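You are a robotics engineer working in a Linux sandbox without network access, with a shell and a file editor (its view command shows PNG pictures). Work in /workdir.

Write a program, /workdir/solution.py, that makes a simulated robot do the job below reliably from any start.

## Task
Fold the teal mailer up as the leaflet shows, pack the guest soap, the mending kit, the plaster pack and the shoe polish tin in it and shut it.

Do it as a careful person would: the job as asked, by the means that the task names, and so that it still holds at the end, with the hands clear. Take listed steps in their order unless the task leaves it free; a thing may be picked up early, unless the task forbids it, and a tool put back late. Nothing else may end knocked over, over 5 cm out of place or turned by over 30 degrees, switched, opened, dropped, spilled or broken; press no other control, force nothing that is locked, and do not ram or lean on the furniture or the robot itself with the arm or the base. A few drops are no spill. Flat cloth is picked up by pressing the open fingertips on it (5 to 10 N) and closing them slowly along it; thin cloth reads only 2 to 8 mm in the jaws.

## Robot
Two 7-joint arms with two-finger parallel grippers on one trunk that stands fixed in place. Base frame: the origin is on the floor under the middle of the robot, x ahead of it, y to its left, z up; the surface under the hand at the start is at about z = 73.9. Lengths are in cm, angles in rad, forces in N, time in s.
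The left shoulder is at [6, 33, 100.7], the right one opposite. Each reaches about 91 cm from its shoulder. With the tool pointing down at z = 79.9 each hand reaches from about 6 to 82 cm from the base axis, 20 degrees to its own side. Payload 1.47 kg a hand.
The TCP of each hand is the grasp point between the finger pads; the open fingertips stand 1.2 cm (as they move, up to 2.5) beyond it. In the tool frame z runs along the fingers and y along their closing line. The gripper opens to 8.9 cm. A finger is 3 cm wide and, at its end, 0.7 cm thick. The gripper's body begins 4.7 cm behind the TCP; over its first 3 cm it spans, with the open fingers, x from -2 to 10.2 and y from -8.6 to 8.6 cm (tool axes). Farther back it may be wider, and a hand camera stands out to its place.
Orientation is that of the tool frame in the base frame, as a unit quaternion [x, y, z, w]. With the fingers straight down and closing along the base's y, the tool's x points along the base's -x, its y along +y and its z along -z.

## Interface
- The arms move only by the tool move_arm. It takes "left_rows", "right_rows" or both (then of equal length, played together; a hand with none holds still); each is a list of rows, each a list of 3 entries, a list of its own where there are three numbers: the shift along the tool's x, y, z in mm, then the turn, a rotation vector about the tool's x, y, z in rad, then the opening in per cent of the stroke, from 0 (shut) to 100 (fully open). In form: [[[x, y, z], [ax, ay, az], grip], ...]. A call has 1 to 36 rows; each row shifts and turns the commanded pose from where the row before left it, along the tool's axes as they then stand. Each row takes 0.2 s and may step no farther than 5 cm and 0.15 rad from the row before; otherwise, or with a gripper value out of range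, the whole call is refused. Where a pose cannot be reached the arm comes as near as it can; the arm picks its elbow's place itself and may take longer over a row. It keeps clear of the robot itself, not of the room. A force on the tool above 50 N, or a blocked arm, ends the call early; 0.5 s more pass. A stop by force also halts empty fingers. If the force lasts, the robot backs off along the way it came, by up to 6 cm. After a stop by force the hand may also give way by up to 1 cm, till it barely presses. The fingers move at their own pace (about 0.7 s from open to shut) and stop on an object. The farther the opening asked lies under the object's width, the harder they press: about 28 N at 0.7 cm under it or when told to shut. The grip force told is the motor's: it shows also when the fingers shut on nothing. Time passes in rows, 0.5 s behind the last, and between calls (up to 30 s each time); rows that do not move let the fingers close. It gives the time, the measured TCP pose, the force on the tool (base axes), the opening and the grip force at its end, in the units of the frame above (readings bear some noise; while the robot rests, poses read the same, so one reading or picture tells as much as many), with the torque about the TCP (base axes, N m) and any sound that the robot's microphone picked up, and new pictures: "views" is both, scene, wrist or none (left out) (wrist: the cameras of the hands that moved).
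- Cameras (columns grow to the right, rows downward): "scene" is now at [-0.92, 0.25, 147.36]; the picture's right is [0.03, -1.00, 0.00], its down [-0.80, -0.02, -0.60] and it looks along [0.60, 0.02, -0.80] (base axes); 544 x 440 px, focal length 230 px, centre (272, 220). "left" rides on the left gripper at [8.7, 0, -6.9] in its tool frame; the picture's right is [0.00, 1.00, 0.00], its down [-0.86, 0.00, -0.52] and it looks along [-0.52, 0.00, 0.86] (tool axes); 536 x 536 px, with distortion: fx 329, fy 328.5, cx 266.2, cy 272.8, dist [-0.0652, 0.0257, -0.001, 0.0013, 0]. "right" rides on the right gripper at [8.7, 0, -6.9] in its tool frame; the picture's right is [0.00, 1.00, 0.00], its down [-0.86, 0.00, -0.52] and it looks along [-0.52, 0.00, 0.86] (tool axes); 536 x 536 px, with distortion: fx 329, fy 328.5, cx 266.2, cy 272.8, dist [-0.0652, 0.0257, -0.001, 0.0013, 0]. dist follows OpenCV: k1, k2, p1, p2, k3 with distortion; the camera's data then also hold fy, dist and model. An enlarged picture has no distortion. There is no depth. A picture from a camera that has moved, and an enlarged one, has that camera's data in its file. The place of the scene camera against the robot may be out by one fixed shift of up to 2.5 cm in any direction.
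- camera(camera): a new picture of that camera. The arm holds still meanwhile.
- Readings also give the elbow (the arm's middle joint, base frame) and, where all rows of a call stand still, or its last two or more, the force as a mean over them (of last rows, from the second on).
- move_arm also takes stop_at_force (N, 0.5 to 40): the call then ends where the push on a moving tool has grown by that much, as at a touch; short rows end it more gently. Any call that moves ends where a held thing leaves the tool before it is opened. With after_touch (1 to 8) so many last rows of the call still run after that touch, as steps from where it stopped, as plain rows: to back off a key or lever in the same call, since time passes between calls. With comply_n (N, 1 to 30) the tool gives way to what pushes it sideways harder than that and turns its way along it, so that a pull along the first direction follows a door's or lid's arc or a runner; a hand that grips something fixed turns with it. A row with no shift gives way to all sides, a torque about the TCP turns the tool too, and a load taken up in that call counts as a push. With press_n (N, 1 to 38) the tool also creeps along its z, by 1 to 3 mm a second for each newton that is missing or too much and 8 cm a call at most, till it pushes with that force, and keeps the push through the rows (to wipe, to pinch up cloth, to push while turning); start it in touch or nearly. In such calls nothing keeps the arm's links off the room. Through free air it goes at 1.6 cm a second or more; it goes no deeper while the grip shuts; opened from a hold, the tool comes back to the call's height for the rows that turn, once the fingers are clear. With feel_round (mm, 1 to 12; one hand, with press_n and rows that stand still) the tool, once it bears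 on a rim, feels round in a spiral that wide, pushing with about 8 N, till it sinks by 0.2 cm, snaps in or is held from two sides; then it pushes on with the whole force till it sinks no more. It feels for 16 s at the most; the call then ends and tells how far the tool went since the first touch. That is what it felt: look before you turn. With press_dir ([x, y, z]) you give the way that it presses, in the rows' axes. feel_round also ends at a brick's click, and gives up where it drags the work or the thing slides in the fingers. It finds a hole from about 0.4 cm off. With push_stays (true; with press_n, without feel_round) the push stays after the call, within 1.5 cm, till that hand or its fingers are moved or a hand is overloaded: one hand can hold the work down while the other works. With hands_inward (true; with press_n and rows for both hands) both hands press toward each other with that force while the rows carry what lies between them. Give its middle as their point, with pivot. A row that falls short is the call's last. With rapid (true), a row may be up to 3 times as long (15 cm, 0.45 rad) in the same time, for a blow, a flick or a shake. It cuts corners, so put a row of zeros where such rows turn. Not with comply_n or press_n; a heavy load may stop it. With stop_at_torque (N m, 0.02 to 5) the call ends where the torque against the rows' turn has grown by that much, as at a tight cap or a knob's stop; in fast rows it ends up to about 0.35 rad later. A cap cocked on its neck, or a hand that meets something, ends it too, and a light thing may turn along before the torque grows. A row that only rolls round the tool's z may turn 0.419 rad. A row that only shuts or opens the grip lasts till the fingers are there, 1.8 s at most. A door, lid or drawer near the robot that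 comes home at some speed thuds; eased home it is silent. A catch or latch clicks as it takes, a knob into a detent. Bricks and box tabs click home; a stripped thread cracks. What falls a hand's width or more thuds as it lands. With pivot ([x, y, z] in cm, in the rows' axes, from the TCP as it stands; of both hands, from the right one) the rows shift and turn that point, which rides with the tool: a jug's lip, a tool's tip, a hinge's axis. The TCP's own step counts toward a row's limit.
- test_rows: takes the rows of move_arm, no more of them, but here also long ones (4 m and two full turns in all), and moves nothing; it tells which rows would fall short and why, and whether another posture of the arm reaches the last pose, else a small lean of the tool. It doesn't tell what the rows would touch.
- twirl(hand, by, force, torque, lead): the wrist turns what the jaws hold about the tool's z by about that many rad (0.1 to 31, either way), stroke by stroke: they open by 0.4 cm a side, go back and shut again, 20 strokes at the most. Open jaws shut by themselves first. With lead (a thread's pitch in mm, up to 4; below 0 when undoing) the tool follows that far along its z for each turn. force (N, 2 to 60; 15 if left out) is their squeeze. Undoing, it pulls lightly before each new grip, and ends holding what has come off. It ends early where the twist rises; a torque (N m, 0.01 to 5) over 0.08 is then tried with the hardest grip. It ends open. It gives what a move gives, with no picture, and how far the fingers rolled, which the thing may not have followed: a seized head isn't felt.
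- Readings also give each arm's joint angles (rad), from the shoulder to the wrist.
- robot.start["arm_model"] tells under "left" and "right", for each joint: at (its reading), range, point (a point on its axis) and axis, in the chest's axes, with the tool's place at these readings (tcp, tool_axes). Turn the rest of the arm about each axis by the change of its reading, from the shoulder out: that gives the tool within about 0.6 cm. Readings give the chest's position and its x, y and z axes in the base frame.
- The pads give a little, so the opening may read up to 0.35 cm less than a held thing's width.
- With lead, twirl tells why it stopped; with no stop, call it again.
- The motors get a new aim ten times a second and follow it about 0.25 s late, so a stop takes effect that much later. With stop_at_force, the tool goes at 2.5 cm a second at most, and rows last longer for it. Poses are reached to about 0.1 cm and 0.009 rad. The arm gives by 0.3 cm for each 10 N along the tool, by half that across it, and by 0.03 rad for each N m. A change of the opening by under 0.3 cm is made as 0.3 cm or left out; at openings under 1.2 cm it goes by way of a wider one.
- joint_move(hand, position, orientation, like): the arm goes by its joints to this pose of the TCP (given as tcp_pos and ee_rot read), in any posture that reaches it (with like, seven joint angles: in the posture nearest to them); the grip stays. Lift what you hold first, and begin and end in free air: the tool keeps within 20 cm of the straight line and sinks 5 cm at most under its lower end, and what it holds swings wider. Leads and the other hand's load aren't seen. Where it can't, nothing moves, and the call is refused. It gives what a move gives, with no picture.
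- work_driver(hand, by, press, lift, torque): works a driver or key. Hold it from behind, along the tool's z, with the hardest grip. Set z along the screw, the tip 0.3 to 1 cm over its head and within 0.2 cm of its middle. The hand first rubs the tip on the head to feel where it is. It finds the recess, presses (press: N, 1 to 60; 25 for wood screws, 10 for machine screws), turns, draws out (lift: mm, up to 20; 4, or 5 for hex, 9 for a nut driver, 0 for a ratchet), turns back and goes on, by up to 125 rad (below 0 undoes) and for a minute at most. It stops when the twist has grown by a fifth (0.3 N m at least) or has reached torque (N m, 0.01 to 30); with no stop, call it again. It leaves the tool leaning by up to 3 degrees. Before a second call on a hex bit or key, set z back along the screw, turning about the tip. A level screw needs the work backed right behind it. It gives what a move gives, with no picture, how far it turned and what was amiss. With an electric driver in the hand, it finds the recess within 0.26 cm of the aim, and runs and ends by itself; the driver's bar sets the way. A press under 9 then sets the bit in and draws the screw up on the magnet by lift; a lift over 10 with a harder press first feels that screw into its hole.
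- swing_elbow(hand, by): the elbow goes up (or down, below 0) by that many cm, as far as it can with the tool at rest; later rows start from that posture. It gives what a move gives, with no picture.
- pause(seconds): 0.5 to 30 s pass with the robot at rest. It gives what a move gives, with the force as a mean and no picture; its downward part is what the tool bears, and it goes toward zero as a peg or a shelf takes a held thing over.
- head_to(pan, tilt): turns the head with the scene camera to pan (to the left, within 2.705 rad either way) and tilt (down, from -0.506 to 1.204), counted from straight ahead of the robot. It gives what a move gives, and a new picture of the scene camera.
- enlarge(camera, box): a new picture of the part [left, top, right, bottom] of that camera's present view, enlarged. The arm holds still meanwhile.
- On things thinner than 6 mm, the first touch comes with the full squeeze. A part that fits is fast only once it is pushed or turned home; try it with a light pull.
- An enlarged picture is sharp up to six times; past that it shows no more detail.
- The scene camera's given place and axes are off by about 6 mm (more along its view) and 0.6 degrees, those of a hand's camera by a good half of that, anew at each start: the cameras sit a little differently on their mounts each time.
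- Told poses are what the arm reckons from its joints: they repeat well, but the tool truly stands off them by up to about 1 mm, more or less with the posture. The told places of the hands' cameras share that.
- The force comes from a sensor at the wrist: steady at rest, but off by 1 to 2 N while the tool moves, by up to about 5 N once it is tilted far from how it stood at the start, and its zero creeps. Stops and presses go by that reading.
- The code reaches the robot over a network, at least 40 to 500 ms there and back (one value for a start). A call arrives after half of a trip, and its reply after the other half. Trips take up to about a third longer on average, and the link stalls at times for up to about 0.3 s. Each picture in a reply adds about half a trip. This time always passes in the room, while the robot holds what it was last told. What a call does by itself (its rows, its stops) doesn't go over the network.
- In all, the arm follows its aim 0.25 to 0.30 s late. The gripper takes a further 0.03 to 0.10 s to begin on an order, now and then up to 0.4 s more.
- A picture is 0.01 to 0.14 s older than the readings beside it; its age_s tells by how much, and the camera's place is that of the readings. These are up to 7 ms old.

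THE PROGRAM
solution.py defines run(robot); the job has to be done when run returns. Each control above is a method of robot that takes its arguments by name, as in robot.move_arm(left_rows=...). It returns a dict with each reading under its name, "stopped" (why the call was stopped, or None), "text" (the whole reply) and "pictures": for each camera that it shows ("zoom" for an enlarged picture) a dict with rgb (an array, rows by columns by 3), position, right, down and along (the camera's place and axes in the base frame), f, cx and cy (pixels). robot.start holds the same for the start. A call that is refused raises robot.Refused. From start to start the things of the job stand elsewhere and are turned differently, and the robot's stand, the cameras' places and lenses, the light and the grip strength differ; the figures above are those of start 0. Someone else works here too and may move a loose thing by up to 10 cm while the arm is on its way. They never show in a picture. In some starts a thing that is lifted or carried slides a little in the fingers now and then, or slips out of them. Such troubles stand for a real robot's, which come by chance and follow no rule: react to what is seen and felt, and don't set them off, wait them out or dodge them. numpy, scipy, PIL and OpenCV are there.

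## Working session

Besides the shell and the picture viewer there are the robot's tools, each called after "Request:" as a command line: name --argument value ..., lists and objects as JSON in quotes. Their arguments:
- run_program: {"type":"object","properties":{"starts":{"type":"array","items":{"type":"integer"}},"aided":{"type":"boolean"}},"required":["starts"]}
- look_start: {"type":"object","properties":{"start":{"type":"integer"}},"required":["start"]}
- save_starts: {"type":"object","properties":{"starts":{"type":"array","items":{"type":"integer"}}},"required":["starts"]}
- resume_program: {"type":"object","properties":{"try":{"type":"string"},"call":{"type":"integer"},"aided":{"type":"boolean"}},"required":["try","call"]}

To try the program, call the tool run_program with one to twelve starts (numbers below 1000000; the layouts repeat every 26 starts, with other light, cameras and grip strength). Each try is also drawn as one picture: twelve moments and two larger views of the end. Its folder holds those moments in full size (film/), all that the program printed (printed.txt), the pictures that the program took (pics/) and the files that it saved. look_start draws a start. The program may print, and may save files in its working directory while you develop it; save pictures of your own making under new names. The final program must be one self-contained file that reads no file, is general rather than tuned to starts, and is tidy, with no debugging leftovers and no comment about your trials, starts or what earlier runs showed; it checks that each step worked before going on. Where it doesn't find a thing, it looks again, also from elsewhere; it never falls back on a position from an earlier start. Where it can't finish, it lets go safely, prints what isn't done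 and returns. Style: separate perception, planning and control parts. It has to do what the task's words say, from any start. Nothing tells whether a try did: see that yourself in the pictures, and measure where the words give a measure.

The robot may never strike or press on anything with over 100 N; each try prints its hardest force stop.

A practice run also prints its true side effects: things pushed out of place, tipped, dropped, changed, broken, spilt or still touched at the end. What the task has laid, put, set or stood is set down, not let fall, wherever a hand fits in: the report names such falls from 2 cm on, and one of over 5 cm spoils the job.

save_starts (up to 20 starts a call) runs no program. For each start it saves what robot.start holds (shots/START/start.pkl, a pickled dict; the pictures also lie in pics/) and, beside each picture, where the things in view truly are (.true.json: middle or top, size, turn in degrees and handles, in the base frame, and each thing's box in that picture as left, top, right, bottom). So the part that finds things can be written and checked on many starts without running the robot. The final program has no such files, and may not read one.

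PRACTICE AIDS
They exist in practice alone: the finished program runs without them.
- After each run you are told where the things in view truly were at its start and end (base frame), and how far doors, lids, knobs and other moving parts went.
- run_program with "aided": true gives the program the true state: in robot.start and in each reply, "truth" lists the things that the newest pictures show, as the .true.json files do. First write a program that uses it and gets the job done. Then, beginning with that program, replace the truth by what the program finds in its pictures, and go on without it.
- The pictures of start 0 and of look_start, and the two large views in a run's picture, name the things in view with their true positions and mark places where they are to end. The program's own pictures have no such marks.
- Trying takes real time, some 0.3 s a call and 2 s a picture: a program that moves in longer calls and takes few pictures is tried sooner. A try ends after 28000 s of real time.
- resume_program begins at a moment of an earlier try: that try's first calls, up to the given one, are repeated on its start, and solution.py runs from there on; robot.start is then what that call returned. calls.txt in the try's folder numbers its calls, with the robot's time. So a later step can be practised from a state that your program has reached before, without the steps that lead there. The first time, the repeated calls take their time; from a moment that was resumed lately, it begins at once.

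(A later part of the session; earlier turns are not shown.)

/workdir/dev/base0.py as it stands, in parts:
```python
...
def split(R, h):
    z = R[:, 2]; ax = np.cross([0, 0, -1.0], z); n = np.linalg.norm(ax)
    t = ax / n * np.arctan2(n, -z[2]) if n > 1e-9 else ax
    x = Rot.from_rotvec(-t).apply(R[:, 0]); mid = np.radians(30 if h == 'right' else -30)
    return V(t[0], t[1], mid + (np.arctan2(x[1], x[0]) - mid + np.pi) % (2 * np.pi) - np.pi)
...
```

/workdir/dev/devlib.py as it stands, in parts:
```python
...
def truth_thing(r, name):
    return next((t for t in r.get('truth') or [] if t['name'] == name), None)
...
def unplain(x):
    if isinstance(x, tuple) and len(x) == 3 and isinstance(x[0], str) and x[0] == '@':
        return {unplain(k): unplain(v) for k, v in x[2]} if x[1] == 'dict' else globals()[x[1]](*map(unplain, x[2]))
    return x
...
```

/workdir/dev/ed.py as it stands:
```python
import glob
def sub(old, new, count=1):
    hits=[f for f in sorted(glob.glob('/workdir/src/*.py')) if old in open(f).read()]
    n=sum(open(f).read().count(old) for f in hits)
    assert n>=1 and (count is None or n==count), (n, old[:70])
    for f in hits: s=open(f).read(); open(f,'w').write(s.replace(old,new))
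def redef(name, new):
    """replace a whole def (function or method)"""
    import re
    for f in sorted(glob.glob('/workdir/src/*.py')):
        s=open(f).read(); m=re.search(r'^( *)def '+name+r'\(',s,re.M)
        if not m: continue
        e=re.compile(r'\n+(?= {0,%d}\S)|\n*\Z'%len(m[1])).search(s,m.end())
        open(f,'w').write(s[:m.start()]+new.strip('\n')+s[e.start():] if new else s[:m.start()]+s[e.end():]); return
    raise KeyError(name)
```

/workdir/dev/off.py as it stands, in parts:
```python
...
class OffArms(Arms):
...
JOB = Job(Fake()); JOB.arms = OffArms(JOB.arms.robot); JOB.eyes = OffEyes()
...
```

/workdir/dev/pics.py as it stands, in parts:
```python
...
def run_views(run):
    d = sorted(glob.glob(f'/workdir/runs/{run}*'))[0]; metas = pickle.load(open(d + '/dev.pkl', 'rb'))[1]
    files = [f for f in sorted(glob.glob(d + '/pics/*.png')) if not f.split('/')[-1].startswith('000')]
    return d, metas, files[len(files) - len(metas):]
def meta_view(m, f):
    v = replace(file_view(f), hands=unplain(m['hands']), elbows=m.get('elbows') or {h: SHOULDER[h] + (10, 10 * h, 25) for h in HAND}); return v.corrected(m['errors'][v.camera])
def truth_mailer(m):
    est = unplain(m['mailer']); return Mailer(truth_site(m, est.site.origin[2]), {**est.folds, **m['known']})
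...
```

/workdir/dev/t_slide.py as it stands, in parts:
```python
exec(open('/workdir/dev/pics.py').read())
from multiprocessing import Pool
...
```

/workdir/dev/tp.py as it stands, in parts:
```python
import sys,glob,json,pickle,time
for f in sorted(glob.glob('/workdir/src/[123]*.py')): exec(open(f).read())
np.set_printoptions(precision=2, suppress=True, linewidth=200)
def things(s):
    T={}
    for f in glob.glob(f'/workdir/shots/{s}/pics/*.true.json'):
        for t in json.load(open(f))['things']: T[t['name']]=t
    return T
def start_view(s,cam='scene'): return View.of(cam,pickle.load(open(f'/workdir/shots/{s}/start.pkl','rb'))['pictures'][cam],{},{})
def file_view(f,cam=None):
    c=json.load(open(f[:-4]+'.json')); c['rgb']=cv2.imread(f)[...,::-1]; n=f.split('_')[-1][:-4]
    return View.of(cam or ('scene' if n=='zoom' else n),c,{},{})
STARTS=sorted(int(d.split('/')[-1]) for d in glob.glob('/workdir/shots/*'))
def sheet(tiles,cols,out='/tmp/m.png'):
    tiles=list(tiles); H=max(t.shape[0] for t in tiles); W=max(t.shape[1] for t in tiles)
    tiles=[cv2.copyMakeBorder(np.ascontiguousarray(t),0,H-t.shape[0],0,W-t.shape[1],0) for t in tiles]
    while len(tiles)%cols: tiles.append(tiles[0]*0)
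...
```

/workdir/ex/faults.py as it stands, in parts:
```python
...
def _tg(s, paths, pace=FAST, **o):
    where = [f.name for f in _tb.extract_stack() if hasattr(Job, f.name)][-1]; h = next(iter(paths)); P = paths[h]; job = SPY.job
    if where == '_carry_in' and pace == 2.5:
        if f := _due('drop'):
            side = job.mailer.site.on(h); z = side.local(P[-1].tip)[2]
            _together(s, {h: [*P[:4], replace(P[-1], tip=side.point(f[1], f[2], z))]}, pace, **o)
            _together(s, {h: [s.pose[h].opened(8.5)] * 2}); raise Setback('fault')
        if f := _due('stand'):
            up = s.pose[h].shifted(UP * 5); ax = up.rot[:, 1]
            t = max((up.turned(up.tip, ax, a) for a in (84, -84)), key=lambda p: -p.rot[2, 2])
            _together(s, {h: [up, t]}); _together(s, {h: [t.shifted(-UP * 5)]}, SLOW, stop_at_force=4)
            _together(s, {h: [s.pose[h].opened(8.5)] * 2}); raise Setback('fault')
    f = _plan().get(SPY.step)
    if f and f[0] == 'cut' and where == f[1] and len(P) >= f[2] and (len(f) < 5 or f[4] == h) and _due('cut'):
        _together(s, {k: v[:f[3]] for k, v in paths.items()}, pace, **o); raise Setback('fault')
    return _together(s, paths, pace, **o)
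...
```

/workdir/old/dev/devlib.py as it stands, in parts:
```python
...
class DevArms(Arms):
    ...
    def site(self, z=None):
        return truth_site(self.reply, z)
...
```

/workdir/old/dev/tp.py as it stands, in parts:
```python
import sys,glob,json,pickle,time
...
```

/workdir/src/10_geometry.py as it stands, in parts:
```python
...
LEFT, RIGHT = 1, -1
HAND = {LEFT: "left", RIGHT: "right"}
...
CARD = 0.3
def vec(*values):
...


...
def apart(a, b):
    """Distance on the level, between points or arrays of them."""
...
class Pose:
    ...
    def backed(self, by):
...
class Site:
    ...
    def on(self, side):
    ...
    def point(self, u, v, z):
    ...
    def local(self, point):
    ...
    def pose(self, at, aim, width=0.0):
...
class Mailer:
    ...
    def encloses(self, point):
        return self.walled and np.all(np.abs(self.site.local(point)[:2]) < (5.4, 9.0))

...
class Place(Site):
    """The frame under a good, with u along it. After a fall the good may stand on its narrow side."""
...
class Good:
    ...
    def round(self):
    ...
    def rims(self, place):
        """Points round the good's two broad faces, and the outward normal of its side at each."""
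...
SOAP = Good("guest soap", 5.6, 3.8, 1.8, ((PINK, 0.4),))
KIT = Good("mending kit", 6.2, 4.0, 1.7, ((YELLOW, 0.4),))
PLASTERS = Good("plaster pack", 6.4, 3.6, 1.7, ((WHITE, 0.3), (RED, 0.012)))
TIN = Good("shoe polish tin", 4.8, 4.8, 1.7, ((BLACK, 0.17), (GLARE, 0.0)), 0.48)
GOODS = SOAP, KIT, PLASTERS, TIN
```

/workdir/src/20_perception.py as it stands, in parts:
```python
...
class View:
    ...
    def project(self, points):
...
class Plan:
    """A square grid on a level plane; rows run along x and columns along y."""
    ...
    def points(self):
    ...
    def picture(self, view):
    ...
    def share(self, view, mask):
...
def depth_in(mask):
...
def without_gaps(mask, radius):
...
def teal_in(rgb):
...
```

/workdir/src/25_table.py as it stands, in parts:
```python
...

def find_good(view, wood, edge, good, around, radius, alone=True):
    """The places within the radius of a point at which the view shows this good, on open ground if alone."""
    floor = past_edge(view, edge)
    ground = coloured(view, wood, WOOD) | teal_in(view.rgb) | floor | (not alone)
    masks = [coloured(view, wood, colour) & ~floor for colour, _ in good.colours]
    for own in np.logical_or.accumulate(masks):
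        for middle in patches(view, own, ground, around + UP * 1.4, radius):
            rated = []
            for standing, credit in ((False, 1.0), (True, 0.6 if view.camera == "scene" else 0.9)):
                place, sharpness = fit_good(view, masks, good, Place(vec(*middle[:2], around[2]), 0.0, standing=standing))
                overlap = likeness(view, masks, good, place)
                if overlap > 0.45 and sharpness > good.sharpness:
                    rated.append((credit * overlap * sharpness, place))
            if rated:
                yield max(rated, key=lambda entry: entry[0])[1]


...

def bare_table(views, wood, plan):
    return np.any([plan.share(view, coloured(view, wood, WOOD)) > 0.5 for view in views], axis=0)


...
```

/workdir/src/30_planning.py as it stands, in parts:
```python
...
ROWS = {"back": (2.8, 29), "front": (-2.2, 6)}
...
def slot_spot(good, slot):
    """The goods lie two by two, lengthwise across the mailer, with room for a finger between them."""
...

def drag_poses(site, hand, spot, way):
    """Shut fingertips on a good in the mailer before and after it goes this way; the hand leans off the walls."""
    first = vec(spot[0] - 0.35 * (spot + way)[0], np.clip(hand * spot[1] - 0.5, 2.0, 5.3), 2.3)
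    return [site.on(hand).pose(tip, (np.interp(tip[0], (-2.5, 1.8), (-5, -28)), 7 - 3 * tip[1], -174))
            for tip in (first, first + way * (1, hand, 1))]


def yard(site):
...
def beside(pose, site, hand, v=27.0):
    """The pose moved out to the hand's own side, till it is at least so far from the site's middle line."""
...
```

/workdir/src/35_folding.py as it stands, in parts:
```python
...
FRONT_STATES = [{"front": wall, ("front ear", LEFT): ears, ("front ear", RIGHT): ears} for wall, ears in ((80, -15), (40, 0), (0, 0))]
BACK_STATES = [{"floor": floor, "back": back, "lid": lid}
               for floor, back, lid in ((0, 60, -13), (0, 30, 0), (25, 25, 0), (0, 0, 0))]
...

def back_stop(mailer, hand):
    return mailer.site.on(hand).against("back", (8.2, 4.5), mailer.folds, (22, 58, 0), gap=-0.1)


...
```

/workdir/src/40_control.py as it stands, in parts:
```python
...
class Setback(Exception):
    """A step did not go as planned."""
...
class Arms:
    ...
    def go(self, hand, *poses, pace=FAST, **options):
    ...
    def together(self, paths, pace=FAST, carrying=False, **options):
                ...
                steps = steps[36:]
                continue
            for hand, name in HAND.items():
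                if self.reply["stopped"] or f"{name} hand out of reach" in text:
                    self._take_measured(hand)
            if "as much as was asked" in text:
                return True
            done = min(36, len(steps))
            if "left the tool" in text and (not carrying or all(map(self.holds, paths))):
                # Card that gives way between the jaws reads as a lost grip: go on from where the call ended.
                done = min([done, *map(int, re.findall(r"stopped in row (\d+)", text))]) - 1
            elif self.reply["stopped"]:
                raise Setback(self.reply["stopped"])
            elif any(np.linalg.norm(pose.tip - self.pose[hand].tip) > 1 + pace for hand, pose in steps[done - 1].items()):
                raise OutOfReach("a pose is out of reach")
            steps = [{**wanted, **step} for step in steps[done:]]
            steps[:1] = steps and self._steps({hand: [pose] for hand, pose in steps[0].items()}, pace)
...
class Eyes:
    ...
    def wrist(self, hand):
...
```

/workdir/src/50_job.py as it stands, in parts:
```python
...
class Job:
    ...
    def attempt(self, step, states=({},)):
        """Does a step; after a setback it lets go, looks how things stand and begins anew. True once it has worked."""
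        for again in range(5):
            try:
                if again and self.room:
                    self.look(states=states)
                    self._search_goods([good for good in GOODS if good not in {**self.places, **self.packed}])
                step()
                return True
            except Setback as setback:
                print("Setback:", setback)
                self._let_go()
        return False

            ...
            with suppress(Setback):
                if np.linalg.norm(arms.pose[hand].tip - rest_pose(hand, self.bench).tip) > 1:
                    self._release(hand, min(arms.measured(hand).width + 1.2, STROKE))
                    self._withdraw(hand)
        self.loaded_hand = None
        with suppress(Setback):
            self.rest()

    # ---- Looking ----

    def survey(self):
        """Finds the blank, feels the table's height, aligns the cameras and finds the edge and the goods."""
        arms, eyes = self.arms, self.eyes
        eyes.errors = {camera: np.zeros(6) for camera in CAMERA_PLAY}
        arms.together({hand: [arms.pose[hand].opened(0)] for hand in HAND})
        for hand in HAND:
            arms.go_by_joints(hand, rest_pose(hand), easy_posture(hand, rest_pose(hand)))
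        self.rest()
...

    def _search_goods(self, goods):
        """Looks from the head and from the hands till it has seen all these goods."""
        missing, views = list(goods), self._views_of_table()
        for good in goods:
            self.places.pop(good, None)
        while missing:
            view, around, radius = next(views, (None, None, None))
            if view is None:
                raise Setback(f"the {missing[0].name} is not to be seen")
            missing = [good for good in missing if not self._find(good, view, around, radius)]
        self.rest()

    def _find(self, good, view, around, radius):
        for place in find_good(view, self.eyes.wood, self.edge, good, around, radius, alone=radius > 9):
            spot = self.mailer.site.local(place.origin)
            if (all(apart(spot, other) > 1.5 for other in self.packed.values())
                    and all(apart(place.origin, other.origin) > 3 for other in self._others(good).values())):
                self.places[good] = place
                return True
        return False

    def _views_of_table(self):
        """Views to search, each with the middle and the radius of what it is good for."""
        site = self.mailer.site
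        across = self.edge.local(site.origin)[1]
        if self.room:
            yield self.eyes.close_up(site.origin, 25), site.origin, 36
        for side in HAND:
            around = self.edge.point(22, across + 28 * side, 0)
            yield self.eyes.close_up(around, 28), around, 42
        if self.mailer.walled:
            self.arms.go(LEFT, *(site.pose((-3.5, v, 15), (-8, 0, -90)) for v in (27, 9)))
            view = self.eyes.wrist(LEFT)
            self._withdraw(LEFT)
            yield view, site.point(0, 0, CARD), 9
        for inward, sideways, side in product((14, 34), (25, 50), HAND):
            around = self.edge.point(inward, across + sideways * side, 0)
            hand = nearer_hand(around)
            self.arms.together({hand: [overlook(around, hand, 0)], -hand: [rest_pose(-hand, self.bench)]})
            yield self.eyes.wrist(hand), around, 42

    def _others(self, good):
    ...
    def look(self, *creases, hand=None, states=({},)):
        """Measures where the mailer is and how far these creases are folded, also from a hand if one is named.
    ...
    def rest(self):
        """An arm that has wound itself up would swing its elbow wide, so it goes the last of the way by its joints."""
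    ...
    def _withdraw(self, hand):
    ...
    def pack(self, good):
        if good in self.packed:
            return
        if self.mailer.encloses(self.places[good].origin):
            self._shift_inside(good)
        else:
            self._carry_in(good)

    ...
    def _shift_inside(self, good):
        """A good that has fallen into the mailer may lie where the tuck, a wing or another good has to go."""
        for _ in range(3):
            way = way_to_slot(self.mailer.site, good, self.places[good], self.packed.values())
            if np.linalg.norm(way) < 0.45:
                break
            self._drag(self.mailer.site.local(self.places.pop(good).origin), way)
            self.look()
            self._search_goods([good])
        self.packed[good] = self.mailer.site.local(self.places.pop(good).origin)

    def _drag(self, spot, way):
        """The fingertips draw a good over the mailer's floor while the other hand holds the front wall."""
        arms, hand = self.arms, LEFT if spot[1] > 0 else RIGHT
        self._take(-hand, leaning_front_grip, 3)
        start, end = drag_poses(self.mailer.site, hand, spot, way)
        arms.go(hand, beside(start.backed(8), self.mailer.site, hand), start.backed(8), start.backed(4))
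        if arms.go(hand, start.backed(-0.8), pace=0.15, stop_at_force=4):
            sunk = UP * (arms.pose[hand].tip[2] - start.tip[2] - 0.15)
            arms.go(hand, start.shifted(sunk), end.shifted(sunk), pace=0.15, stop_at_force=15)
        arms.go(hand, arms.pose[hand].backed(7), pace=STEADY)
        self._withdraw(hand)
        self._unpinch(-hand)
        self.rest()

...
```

```bash
cd /workdir && cat > dev/t_inbox.py <<'E'
exec(open('/workdir/dev/pics.py').read())
tiles=[]
for run in ('057_start59','057_start60','057_start62','057_start64'):
    d,metas,files=run_views(run); last=None
    for m,f in zip(metas,files):
        if m['where'] and m['where'][-1]=='_views_of_table:1461':
            v=meta_view(m,f); tm=truth_mailer(m)
            pos={g.name[:2]:(tm.site.local(vec(*t['centre'])).round(1).tolist(),t['tilt']) for g in GOODS for t in [truth_thing(m,g.name)] if t and abs(t['centre'][1])<12}
            key=str({k:np.round(p[0]).tolist() for k,p in pos.items()})
            if key==last: continue
            last=key; print(run[-2:],m['call'],pos)
            c=v.project(tm.site.origin).astype(int); im=v.rgb[max(0,c[1]-170):c[1]+170,max(0,c[0]-125):c[0]+125].copy(); cv2.putText(im,f"{run[-2:]}:{m['call']}",(3,14),0,.5,(255,0,0)); tiles.append(im)
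sheet(tiles,6)
E
python3 dev/t_inbox.py
```

```text
59 292 {'gu': ([2.5, 4.3, 1.2], 0), 'me': ([-3.0, 5.3, 1.2], 0)}
59 314 {'gu': ([2.5, 4.3, 1.2], 0), 'me': ([-2.2, 3.7, 1.2], 0)}
59 348 {'gu': ([2.4, 4.4, 1.2], 0), 'me': ([-2.2, 3.8, 1.2], 0), 'pl': ([2.6, -3.8, 1.2], 0), 'sh': ([-2.7, -6.3, 1.2], 0)}
59 375 {'gu': ([2.4, 4.3, 1.2], 0), 'me': ([-1.6, 0.8, 1.2], 0), 'pl': ([2.5, -3.9, 1.2], 0), 'sh': ([-2.8, -6.3, 1.2], 0)}
59 398 {'gu': ([2.5, 4.4, 1.2], 0), 'me': ([-1.5, 0.8, 1.2], 0), 'pl': ([2.6, -3.9, 1.2], 0), 'sh': ([-2.7, -6.3, 1.2], 0)}
60 268 {'gu': ([-2.4, 5.1, 1.2], 0)}
60 308 {'gu': ([-3.1, 4.5, 1.2], 0)}
62 279 {'gu': ([-3.6, 5.6, 3.1], 90)}
62 379 {'gu': ([-3.3, 6.5, 3.1], 90)}
62 401 {'gu': ([-3.8, 6.7, 3.1], 90)}
62 451 {'gu': ([-3.8, 6.7, 3.1], 90), 'me': ([2.5, 4.2, 1.2], 0), 'pl': ([2.9, -3.7, 1.2], 0), 'sh': ([-2.5, -3.1, 1.2], 180)}
64 311 {'gu': ([2.2, 3.6, 1.2], 0), 'me': ([-3.1, 7.7, 3.4], 90)}
64 376 {'gu': ([2.1, 3.7, 1.2], 0), 'me': ([-3.1, 7.7, 3.4], 90), 'pl': ([-3.5, -2.5, 1.2], 180)}
```

View /tmp/m.png

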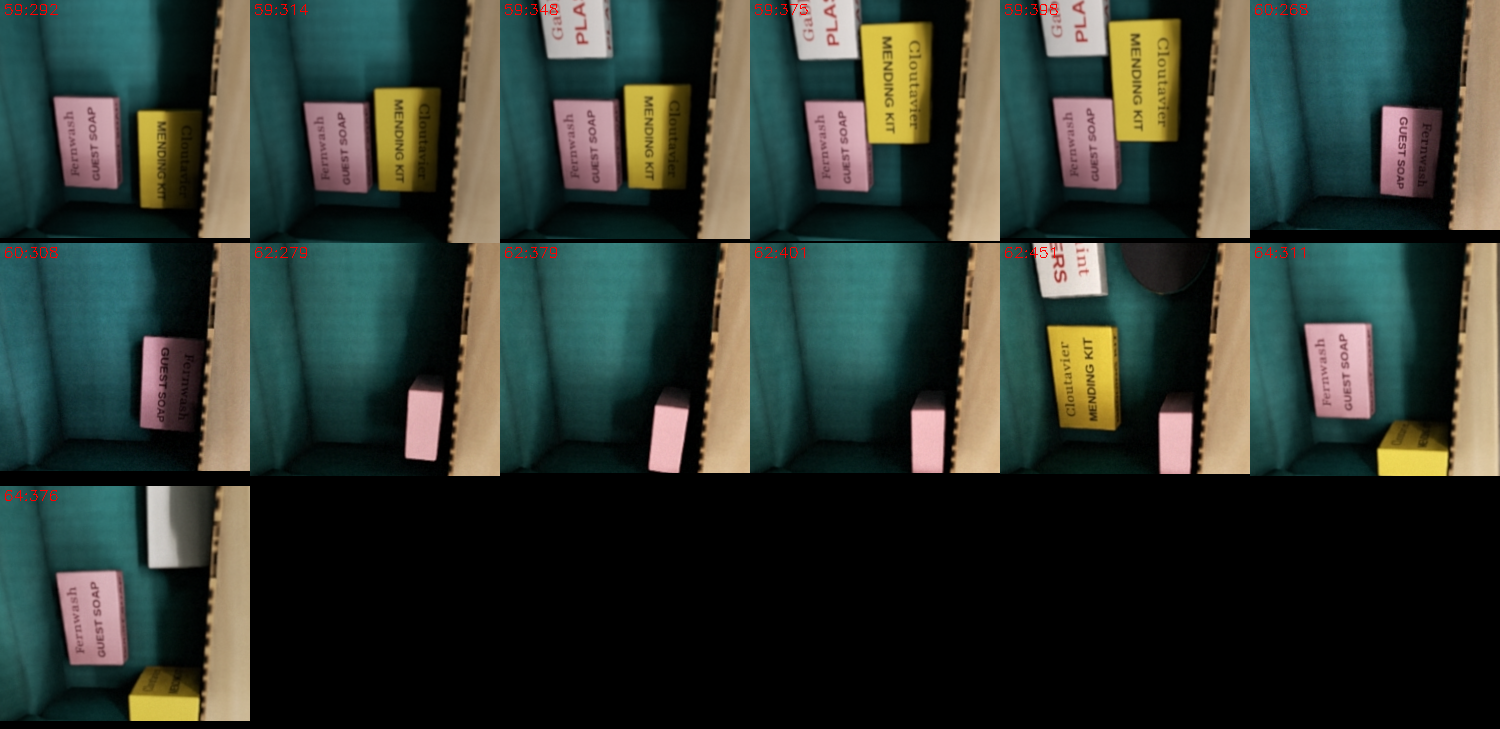

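```bash
cd /workdir && dev/t 057_start66 '3' | sed -n '8,52p' | cut -c1-190
```

```text
78  _pinch:540 lw0.29 rw5.00 M[44.6,0.0,90.8]y0t39 F=67 lFE=-12 rFE=-12 
79  _approach:547 lw0.29 rw5.00 M[44.6,0.0,90.8]y0t39 F=67 lFE=-12 
80  _pinch:542 lw0.32 rF0,2,1w0.29 M[44.8,0.0,90.9]y0t38 F=68 lFE=-12 rW=22 
81  fold_back_wall:716 lF-4,3,-2w0.32 rF4,0,3w0.32 M[50.5,0.1,77.9]y-1t4 B=66 F=82 LID=12 lFE=-12 rW=-5 
82 s3 swin _release:671 lF-4,2,-2w0.32 rF4,0,2w0.32 M[50.5,0.0,77.9]y-1t2 B=68 F=81 LID=10 lFE=-12 rW=-5 
83  _release:671 lw0.32 rF1,3,1w1.51 M[50.6,0.0,79.1]y-1t14 B=48 F=92 lFE=-12 rW=6 
84  _release:674 lw0.29 rF0,2,1w1.48 M[50.5,0.0,76.0]y0t20 B=22 F=58 lFE=-12 rFE=-12 
85  _withdraw:523 lw0.29 rF0,2,1w1.48 M[50.5,0.0,76.0]y0t20 B=22 F=58 lFE=-12 rFE=-12 
86  _let_go:364 lw0.29 rF0,2,1w1.48 M[50.9,-0.1,74.1]y0t0 B=23 F=78 lFE=-12 rFE=-12 stopped in row 10 (left hand): TOUCH; 
87  _release:671 lw1.48 rF0,2,1w1.48 M[50.3,0.0,75.1]y1t11 B=23 F=74 lFE=-12 rFE=-12 
88  _release:674 lw1.48 rF0,2,1w1.48 M[48.9,0.0,76.2]y6t23 B=23 F=71 lFE=-12 rFE=-12 
89  _withdraw:523 lw1.48 rF0,2,1w1.48 M[48.9,0.0,76.2]y6t23 lFE=-12 rFE=-12 
90  rest:515 M[48.9,0.0,76.2]y6t23 lFE=-12 rFE=-12 
91 1 m1.00 d-0.4,0.0,-0 FL=24(0) B=25(23) LID=5(10) 0.1s
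91 1 m1.00 d-0.4,0.0,-0 FL=24(0) B=24(23) LID=5(10) 0.1s
92  _take:531 lw4.03 M[48.9,0.0,76.2]y6t23 B=23 F=71 lFE=-12 rFE=-12 
94 2 m0.84 d-0.4,0.0,-0  0.3s
95  _pinch:540 lw4.03 M[48.9,0.0,76.2]y6t23 B=23 F=71 lFE=-12 rFE=-12 
96  _approach:547 lw4.03 M[48.9,0.0,76.2]y6t23 B=23 F=71 lFE=-12 rFE=-12 
97  _pinch:542 lw0.29 M[48.8,0.0,76.3]y6t25 B=24 F=80 lFE=-12 rFE=-12 
98 1 m0.99 d-0.3,-0.0,-0  0.1s
99  fold_back_wall:710 rw5.04 M[41.0,2.4,76.8]y-3t28 F=61 LID=5 lFE=-12 rFE=-12 rW=4 stopped in row 18 (left hand): the held thing left the tool; the commande
100  _release:671 rF1,2,0w6.25 M[40.3,2.5,74.1]y-3t0 B=25 F=61 LID=5 lFE=-12 rW=4 
101  _release:674 rF0,2,0w6.25 M[40.3,2.5,74.1]y-3t0 B=25 F=61 LID=5 lFE=-12 rW=4 
102  _withdraw:523 rw6.25 M[40.3,2.5,74.1]y-3t0 B=25 F=61 LID=5 lFE=-12 rW=4 
103  _release:671 lw1.21 rF0,2,0w6.25 M[40.3,2.5,74.1]y-3t0 B=25 F=61 LID=5 lFE=-12 rW=4 
104  _release:674 lw1.21 rF1,2,0w6.25 M[40.3,2.5,74.1]y-3t0 B=25 F=61 LID=5 rW=4 
105  _withdraw:523 lw1.21 rF0,2,1w6.25 M[40.3,2.5,74.1]y-3t0 B=25 LID=5 rW=4 
106  rest:515 M[40.3,2.5,74.1]y-3t0 lFE=-12 rW=4 
107  rest:519 M[40.3,2.5,74.1]y-3t0 lFE=-12 rW=4 
110 1 m0.93 d0.1,0.2,-0 FL=2(0) B=29(25) LID=2(5) 0.1s
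110 1 m0.93 d0.1,0.2,-0 FL=2(0) B=28(25) LID=4(5) 0.1s
110 1 m0.93 d0.1,0.2,-0 FL=2(0) B=28(25) LID=4(5) 0.1s
110 1 m0.93 d0.1,0.2,-0 FL=2(0) B=27(25) LID=5(5) 0.1s
111  _take:531 lw3.96 M[40.3,2.5,74.1]y-3t0 B=25 F=61 lFE=-12 rFE=-12 
113 2 m0.77 d0.1,0.2,-0  0.3s
114  _pinch:540 lw3.96 M[40.3,2.5,74.1]y-3t0 B=25 F=61 lFE=-12 rFE=-12 
115  _approach:547 lF-6,1,4w4.09 M[41.0,1.5,76.3]y-8t34 B=25 F=60 lFE=-12 rFE=-12 
116  _pinch:542 M[35.5,1.9,75.2]y-8t13 B=21 F=62 LID=4 lFE=-12 rFE=-12 
117  _release:671 lw1.21 M[35.6,1.9,75.9]y-7t20 B=21 F=62 lFE=-12 rFE=-12 
118  _release:674 lw1.21 M[35.7,1.8,76.1]y-7t22 B=22 F=62 lFE=-12 rFE=-12 
119  _withdraw:523 lw1.21 M[35.7,1.8,76.1]y-7t22 B=22 F=62 LID=4 lFE=-12 rFE=-12 
120  rest:515 M[35.7,1.8,76.1]y-7t22 lFE=-12 rW=4 
121 1 m1.00 d-0.2,0.3,-1 FL=23(0) B=23(22) LID=4(4) 0.1s
121 1 m1.00 d-0.2,0.3,-1 FL=23(0) B=22(22) LID=4(4) 0.1s
```

```bash
cd /workdir && cat runs/0[45]*/trace.txt | grep -o "stopped[^;#]*left the tool" | sed 's/[0-9]\+/N/' | sort | uniq -c; cat runs/04[6-9]*/trace.txt runs/05*/trace.txt | grep "left the tool" | awk '{print $4}' | cut -d: -f1 | sort | uniq -c; grep "^99 " runs/057_start66/trace.txt | cut -c1-120
cat > dev/t_inbox2.py <<'E'
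exec(open('/workdir/dev/pics.py').read())
tiles=[]
for run in ('057_start59','057_start60','057_start62','057_start64'):
    d,metas,files=run_views(run)
    for m,f in zip(metas,files):
        if (run[-2:],m['call']) in (('59',292),('59',348),('60',308),('62',279),('62',451),('64',376)):
            v=meta_view(m,f); tm=truth_mailer(m); pl=Plan(tm.site.point(0,0,2),10,.1)
            im=pl.picture(v); k=pl.share(v,~teal_in(v.rgb))>.5; im=np.uint8(255*(im/255.)**.5); im2=im.copy(); im2[k]=im2[k]*.5+np.uint8([127,0,0])
            tiles.append(np.vstack([im[::-1,::-1][30:-30],im2[::-1,::-1][30:-30]]))
sheet(tiles,6)
E
python3 dev/t_inbox2.py
```

```text
     34 stopped in row N (left hand): the held thing left the tool
     39 stopped in row N (right hand): the held thing left the tool
      1 _approach
      1 _carry_in
      1 _click_home
     34 _roll_side
      6 _set_aside
      1 fold_back_wall
      5 pack
99 s3 move fold_back_wall:1710 t204 lF0,0,0w0.00 rF0,1,1w5.04 M[41.0,2.4,76.8]y-3t28 F=61 LID=5 lFE=-12 rFE=-12 rW=4 sto
```

View /tmp/m.png

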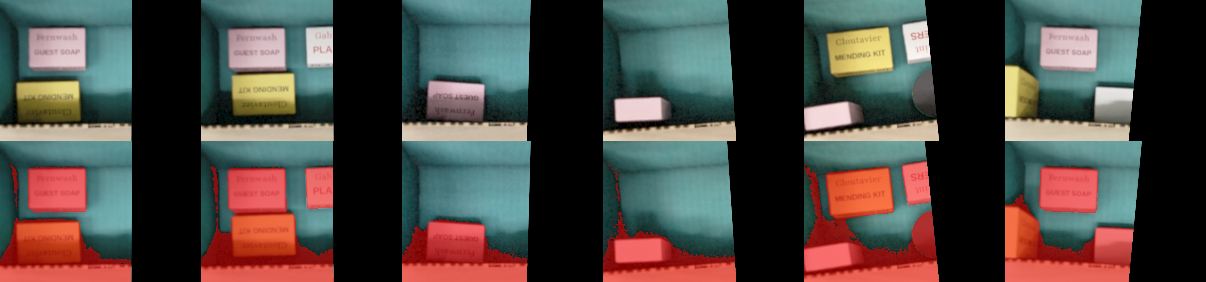

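```bash
cd /workdir && python3 - <<'E'
exec(open('dev/ed.py').read())
sub('''def find_good(view, wood, edge, good, around, radius, alone=True):
    """The places within the radius of a point at which the view shows this good, on open ground if alone."""''',
'''def find_good(view, wood, edge, good, around, radius):
    """The places within the radius of a point at which the view shows this good on open ground."""''')
sub(" | floor | (not alone)"," | floor")
sub('''def bare_table(views''','''def stray_in(view, site, packed):
    """Points (u, v) all over what lies in the mailer besides the packed goods. Its shadows leave little of a colour."""
    plan = Plan(site.point(0, 0, 2), 11, 0.1)
    cells = site.local(plan.points())[..., :2]
    red, green, _ = np.moveaxis(cv2.GaussianBlur(plan.picture(view).astype(np.float32), (0, 0), 1.0), -1, 0)
    foreign = without_gaps(red > 0.6 * green + 2, 5) & np.all(np.abs(cells) < (5.0, 8.6), axis=-1)
    for good, spot in packed.items():
        foreign &= np.any(np.abs(cells - spot[:2]) > vec(good.breadth, good.length) / 2 + 0.3, axis=-1)
    return cells[depth_in(depth_in(foreign) < 7) < 6]


def bare_table(views''')
redef('way_to_slot','''
def way_to_slot(good, cells, taken):
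    """The shift that takes a good that covers these cells off the mailer's walls, and to a free slot on its side.

    Its back edge and its inner end tell best where it is, as they lie out of the walls' shadows.
    """
    side = np.copysign(1, cells[:, 1].mean())
    (front, inner), (back, outer) = np.percentile(cells * (1, side), (0, 100), axis=0)
    spot = vec(back - good.breadth / 2, side * (inner + good.length / 2), CARD)
    slots = (slot_spot(good, (side, row)) for row in ROWS)
    free = [slot for slot in slots if all(apart(slot, other) > 3 for other in taken)]
    u, v, _ = min(free, default=spot, key=partial(apart, spot)) - spot
    return vec(max(u, -4.6 - front), side * np.clip(side * v, -3.5, 7.4 - outer), 0)
''')
redef('drag_poses','''
def drag_poses(site, hand, spot, way):
    """Shut fingertips on a good in the mailer before and after it goes this way; the hand leans off the walls."""
    first = vec(max(spot[0] - 0.35 * (spot[0] + way[0]), -2.8), np.clip(hand * spot[1] - 0.5, 2.0, 7.0), 2.3)
    return [site.on(hand).pose(tip, (np.interp(tip[0], (-2.5, 1.8), (-5, -28)), max(7 - 3 * tip[1], -11), -174))
            for tip in (first, first + way * (1, hand, 1))]
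''')
redef('_find','''
    def _find(self, good, view, around, radius):
        others = self._others(good).values()
        for place in find_good(view, self.eyes.wood, self.edge, good, around, radius):
            if not self.mailer.encloses(place.origin) and all(apart(place.origin, other.origin) > 3 for other in others):
                self.places[good] = place
                return True
        return False
''')
redef('_search_goods','''
    def _search_goods(self, goods):
        """Looks over the table from the head and from the hands. Gives those of the goods that it does not see."""
        missing = list(goods)
        for good in goods:
            self.places.pop(good, None)
        views = self._views_of_table()
        while missing and (sight := next(views, None)):
            missing = [good for good in missing if not self._find(good, *sight)]
        self.rest()
        return missing
''')
sub('''        if self.mailer.walled:
            self.arms.go(LEFT, *(site.pose((-3.5, v, 15), (-8, 0, -90)) for v in (27, 9)))
            view = self.eyes.wrist(LEFT)
            self._withdraw(LEFT)
            yield view, site.point(0, 0, CARD), 9
''','')
E
grep -n "_search_goods\|self.places\b" src/50_job.py | cut -c1-170
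```

```text
13:        self.places = {}
24:                    self._search_goods([good for good in GOODS if good not in {**self.places, **self.packed}])
79:        self._search_goods(GOODS)
80:        self.room = map_room(views + [eyes.scene()], eyes.wood, self.mailer, self.places.values())
104:    def _search_goods(self, goods):
108:            self.places.pop(good, None)
119:                self.places[good] = place
139:        return {other: place for other, place in self.places.items() if other != good}
274:        blocking = [good for good, place in self.places.items() if in_the_way(place, outlines)]
275:        for good in sorted(blocking, key=lambda good: -apart(self.places[good].origin, self.bench.origin)):
294:        self.places[good] = Place(end, start.yaw + swing)
296:            arms.go(grip.hand, tipped_over(arms.pose[grip.hand], self.places[good], self.mailer.site.origin), pace=SLOW)
304:            grip = choose(good, self.places[good])
306:                del self.places[good]
313:            self._find(good, self.eyes.wrist(hand), self.places.pop(good).origin, 14)
314:            if good not in self.places:
328:                    return grip, self.places.pop(good)
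557:        if self.mailer.encloses(self.places[good].origin):
563:        arms, slot = self.arms, free_slot(self.places[good], self.packed.values())
565:        if choose(good, self.places[good]) is None:
585:            way = way_to_slot(self.mailer.site, good, self.places[good], self.packed.values())
588:            self._drag(self.mailer.site.local(self.places.pop(good).origin), way)
590:            self._search_goods([good])
591:        self.packed[good] = self.mailer.site.local(self.places.pop(good).origin)
```

```bash
cd /workdir && python3 - <<'E'
exec(open('dev/ed.py').read())
sub('''                    self._search_goods([good for good in GOODS if good not in {**self.places, **self.packed}])
''','''                    self._take_stock()
''')
sub('''        self._search_goods(GOODS)
''','''        if missing := self._search_goods(GOODS):
            raise Setback(f"the {missing[0].name} is not to be seen")
''')
sub('''    # ---- Looking ----
''','''    def _take_stock(self):
        """Finds the goods again that have been lost from sight or from the hand."""
        lost = [good for good in GOODS if good not in self.places and good not in self.packed]
        for good in self._search_goods(lost):
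            if not self.mailer.walled:
                raise Setback(f"the {good.name} is not to be seen")
            self._settle_inside(good)

    # ---- Looking ----
''')
sub('''        if self.mailer.encloses(self.places[good].origin):
            self._shift_inside(good)
        else:
            self._carry_in(good)

    def _carry_in(self, good):
''','')
redef('_shift_inside','''
    def _settle_inside(self, good):
        """A good that has fallen into the mailer may lie where the tuck, a wing or another good has to go."""
        for drags_left in (3, 2, 1, 0):
            cells = self._look_inside()
            if not len(cells):
                raise Setback(f"the {good.name} is not to be seen")
            way = way_to_slot(good, cells, self.packed.values())
            if np.linalg.norm(way) < 0.5 or not drags_left:
                break
            self._drag(cells.mean(axis=0), way)
        self.packed[good] = vec(*cells.mean(axis=0), CARD)

    def _look_inside(self):
        self.look()
        over = top_view(self.mailer.site, LEFT)
        self.arms.go(LEFT, beside(over, self.mailer.site, LEFT), over)
        view = self.eyes.wrist(LEFT)
        self._withdraw(LEFT)
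        self.rest()
        return stray_in(view, self.mailer.site, self.packed)
''')
sub('''def back_stop(mailer''','''def top_view(site, hand):
    """From here the hand's camera sees the whole of the mailer's floor."""
    return site.on(hand).pose((-3.3, 5.8, 17), (-3, 16, -90))


def back_stop(mailer''')
sub('< (5.4, 9.0))','< (6.2, 10.4))')
sub('''        arms.go(hand, beside(start.backed(8), self.mailer.site, hand), start.backed(8), start.backed(4))
        if arms.go(hand, start.backed(-0.8), pace=0.15, stop_at_force=4):''','''        arms.go(hand, beside(start.backed(8), self.mailer.site, hand), start.backed(8), start.backed(5.5))
        if arms.go(hand, start.backed(-0.8), pace=0.2, stop_at_force=4):''')
sub('''            if "left the tool" in text and (not carrying or all(map(self.holds, paths))):''',
'''            slack = [hand for hand in HAND if f"({HAND[hand]} hand): the held thing left the tool" in text]
            if "left the tool" in text and (not carrying or all(map(self.holds, slack or paths))):''')
sub('''BACK_STATES = [{"floor": floor, "back": back, "lid": lid}''','''BACK_STATES = [{"front": 75, "floor": floor, "back": back, "lid": lid}''')
E
sed -i "s/where == '_carry_in'/where == 'pack'/" ex/faults.py
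cat > dev/t_drag.py <<'E'
import sys
sys.argv=['x',sys.argv[1],sys.argv[2],'9','8']
exec(open('/workdir/dev/off.py').read())
OffArms.together=_tg; stray_in=lambda *a:None; JOB._look_inside()
for g,u,v,yaw in ((KIT,-3.1,5.4,90),(TIN,-2.8,-6.4,0),(SOAP,3.2,6,90),(PLASTERS,.6,-5.5,70),(SOAP,0,2,20)):
    s=JOB.mailer.site; p=Place(s.point(u,v,CARD),s.yaw+yaw); c=s.local(g.rims(p)[0][0])[:,:2]; w=way_to_slot(g,c,[])
    print(g.name,u,v,w.round(1)); JOB._drag(c.mean(0),w)
E
python3 dev/t_drag.py 38 0 2>&1 | grep -v "^  _drag [0-9]* hh[12][^ ]* $" | cut -c1-200
cat > dev/t_inbox2.py <<'E'
exec(open('/workdir/dev/pics.py').read())
tiles=[]
for run in sorted(glob.glob(f'/workdir/runs/{sys.argv[1]}*')):
    d,metas,files=run_views(run.split('/')[-1]); last=None
    for m,f in zip(metas,files):
        if m['where'] and m['camera']=='left' and m['where'][-1].startswith(('_views_of_table:1461','_look_inside')):
            v=meta_view(m,f); tm=truth_mailer(m); site=unplain(m['mailer']).site; pl=Plan(site.point(0,0,2),10,.1); g=GOODS[m['step']-9]
            pos={k:site.local(vec(*t['centre'])) for k in GOODS for t in [truth_thing(m,k.name)] if t and abs(t['centre'][1]-site.origin[1])<12}
            key=str(np.round(pos.get(g,0)*2))
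            if key==last: continue
            last=key; packed={k:p for k,p in pos.items() if k!=g}; c=stray_in(v,site,packed)
            print(run[-2:],m['call'],g.name[:4],pos.get(g),*((c.min(0).round(1),c.max(0).round(1),way_to_slot(g,c,packed.values())[:2].round(1)) if len(c) else ()))
            im=pl.picture(v); im=np.uint8(255*(im/255.)**.5); ij=np.round((np.array([site.point(*x,2) for x in c[::7]]).reshape(-1,3)-pl.middle+10)/.1).astype(int); im[ij[:,0],ij[:,1]]=(255,0,0)
            tiles.append(im[::-1,::-1][30:-30])
sheet(tiles,6)
E
python3 dev/t_inbox2.py 057
```

```text
bench [52.  0. 74.] 0.0
8s
mending kit -3.1 5.4 [ 0.9 -1.4  0. ]
shoe polish tin -2.8 -6.4 [0.6 1.7 0. ]
guest soap 3.2 6 [-0.4 -1.7  0. ]
  _drag 611 l[ SING0.22] hh1.8:body/conn 
  _drag 612 hh1.8:body/conn l.body/wingL:0.3@0
plaster pack 0.6 -5.5 [1.3 1.7 0. ]
guest soap 0 2 [1.5 2.2 0. ]
  _withdraw 200 l[ J7:0.12] 
59 292 mend [-3.    5.37  1.2 ] [-4.9  2.2] [0.2 8.5] [ 0.3 -1.3]
59 314 mend [-2.21  3.84  1.2 ] [-4.9  0.7] [0.2 7.1] [0.3 0.2]
59 348 shoe [-2.73 -6.16  1.2 ]
59 398 shoe [-2.8  -6.15  1.2 ]
60 268 gues [-2.51  5.02  1.17] [-4.8  2.3] [-0.4  8.1] [ 0.2 -0.8]
60 308 gues [-3.23  4.37  1.17] [-4.8  1.7] [-1.2  7.4] [ 0.9 -0.2]
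62 279 gues [-3.64  5.63  3.15] [-4.9  3.7] [-2.2  8.5] [ 1.9 -2.2]
62 356 gues [-3.64  6.28  3.15] [-4.9  4.2] [-2.3  8.5] [ 2.  -2.7]
62 401 gues [-3.84  6.79  3.15] [-4.9  4.8] [-2.5  8.5] [ 2.2 -3.3]
62 451 shoe [-2.71 -3.04  1.25] [-4.9 -2.7] [-0.7 -0.6] [ 0.9 -1.7]
64 311 mend [-3.25  7.56  3.36] [-4.9  6.4] [-0.6  8.5] [ 0.4 -3.5]
64 354 mend [-3.23  7.61  3.36] [-4.9  6.5] [-0.6  8.5] [ 0.4 -3.5]
64 376 plas [-3.57 -2.6   1.16] [-4.9 -3.1] [-1.7  0.8] [ 1.3 -1.5]
```

```bash
cd /workdir && ls && wc -l src/*.py && cat ex/faults.py ex/f2.py && cat dev/build.py
```

```text
__pycache__
dev
ex
old
pics
runs
shots
solution.py
src
start0
  341 src/10_geometry.py
  209 src/20_perception.py
  178 src/25_table.py
  265 src/30_planning.py
  176 src/35_folding.py
  178 src/40_control.py
  667 src/50_job.py
   24 src/60_run.py
 2038 total

# ---- dev: deliberate mistakes, to practise the recovery ----
def _plan():
    c = truth_thing(SPY.start, 'teal mailer')['centre']
    return PLANS[min(PLANS, key=lambda k: np.hypot(k[0] - c[0], k[1] - c[1]))]
def _due(kind):
    p = _plan(); f = p.get(SPY.step)
    if f and f[0] == kind: del p[SPY.step]; print('FAULT', SPY.step, f, 'call', SPY.n); return f
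_together, _attempt = Arms.together, Job.attempt
def _tg(s, paths, pace=FAST, **o):
    where = [f.name for f in _tb.extract_stack() if hasattr(Job, f.name)][-1]; h = next(iter(paths)); P = paths[h]; job = SPY.job
    if where == 'pack' and pace == 2.5:
        if f := _due('drop'):
            side = job.mailer.site.on(h); z = side.local(P[-1].tip)[2]
            _together(s, {h: [*P[:4], replace(P[-1], tip=side.point(f[1], f[2], z))]}, pace, **o)
            _together(s, {h: [s.pose[h].opened(8.5)] * 2}); raise Setback('fault')
        if f := _due('stand'):
            up = s.pose[h].shifted(UP * 5); ax = up.rot[:, 1]
            t = max((up.turned(up.tip, ax, a) for a in (84, -84)), key=lambda p: -p.rot[2, 2])
            _together(s, {h: [up, t]}); _together(s, {h: [t.shifted(-UP * 5)]}, SLOW, stop_at_force=4)
            _together(s, {h: [s.pose[h].opened(8.5)] * 2}); raise Setback('fault')
    f = _plan().get(SPY.step)
    if f and f[0] == 'cut' and where == f[1] and len(P) >= f[2] and (len(f) < 5 or f[4] == h) and _due('cut'):
        _together(s, {k: v[:f[3]] for k, v in paths.items()}, pace, **o); raise Setback('fault')
    return _together(s, paths, pace, **o)
Arms.together = _tg
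def attempt(job, *a):
    if f := _due('move'):
        m = job.mailer; job._take(LEFT, front_grip, 4)
        job.arms.go(LEFT, front_grip(job.mailer.moved(*f[1:]), LEFT), pace=STEADY); job._unpinch(LEFT); job.rest(); job.mailer = m
    return _attempt(job, *a)
Job.attempt = attempt
PLANS = {
 (50.7, -9.6): {10: ('drop', -2.8, 5), 12: ('drop', -2.8, 6)},
 (43.4, 10.9): {9: ('drop', -2.8, 4.5), 11: ('drop', -1.5, 3)},
 (49.5, -8.6): {9: ('drop', -2.8, 6.5), 12: ('drop', -2.8, 7.5)},
 (58.1, 2.7): {10: ('drop', -2.8, 8), 11: ('drop', -2.8, 7.5)},
 (54.3, 11.4): {3: ('cut', 'fold_back_wall', 15, 8), 5: ('cut', '_fold_ear', 12, 6), 9: ('stand',), 10: ('drop', -2.8, 9.5), 11: ('drop', -2.8, 11)},
}
"""python3 dev/build.py final | dev [last=N] [from=RUNDIR:STEP] [ex=file]"""
import sys,glob,pickle,zlib,base64,py_compile
o=dict(a.split('=') for a in sys.argv[2:]); s=''.join(open(f).read() for f in sorted(glob.glob('/workdir/src/*.py')))
if sys.argv[1]=='dev':
    s+=open('/workdir/dev/devlib.py').read()
    if 'last' in o: s+=f"LAST = {o['last']}\n"
    if 'from' in o:
        d,k=o['from'].split(':'); st=pickle.load(open(f'/workdir/runs/{d}/dev.pkl','rb'))[0][int(k)]
        s+=f"RESUME = {base64.b64encode(zlib.compress(pickle.dumps(st)))!r}\n"; print('resume',d,'call',st[1])
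    if 'ex' in o: s+=open(o['ex']).read()
open('/workdir/solution.py','w').write(s); py_compile.compile('/workdir/solution.py',doraise=True); print(s.count('\n'),'lines')
```

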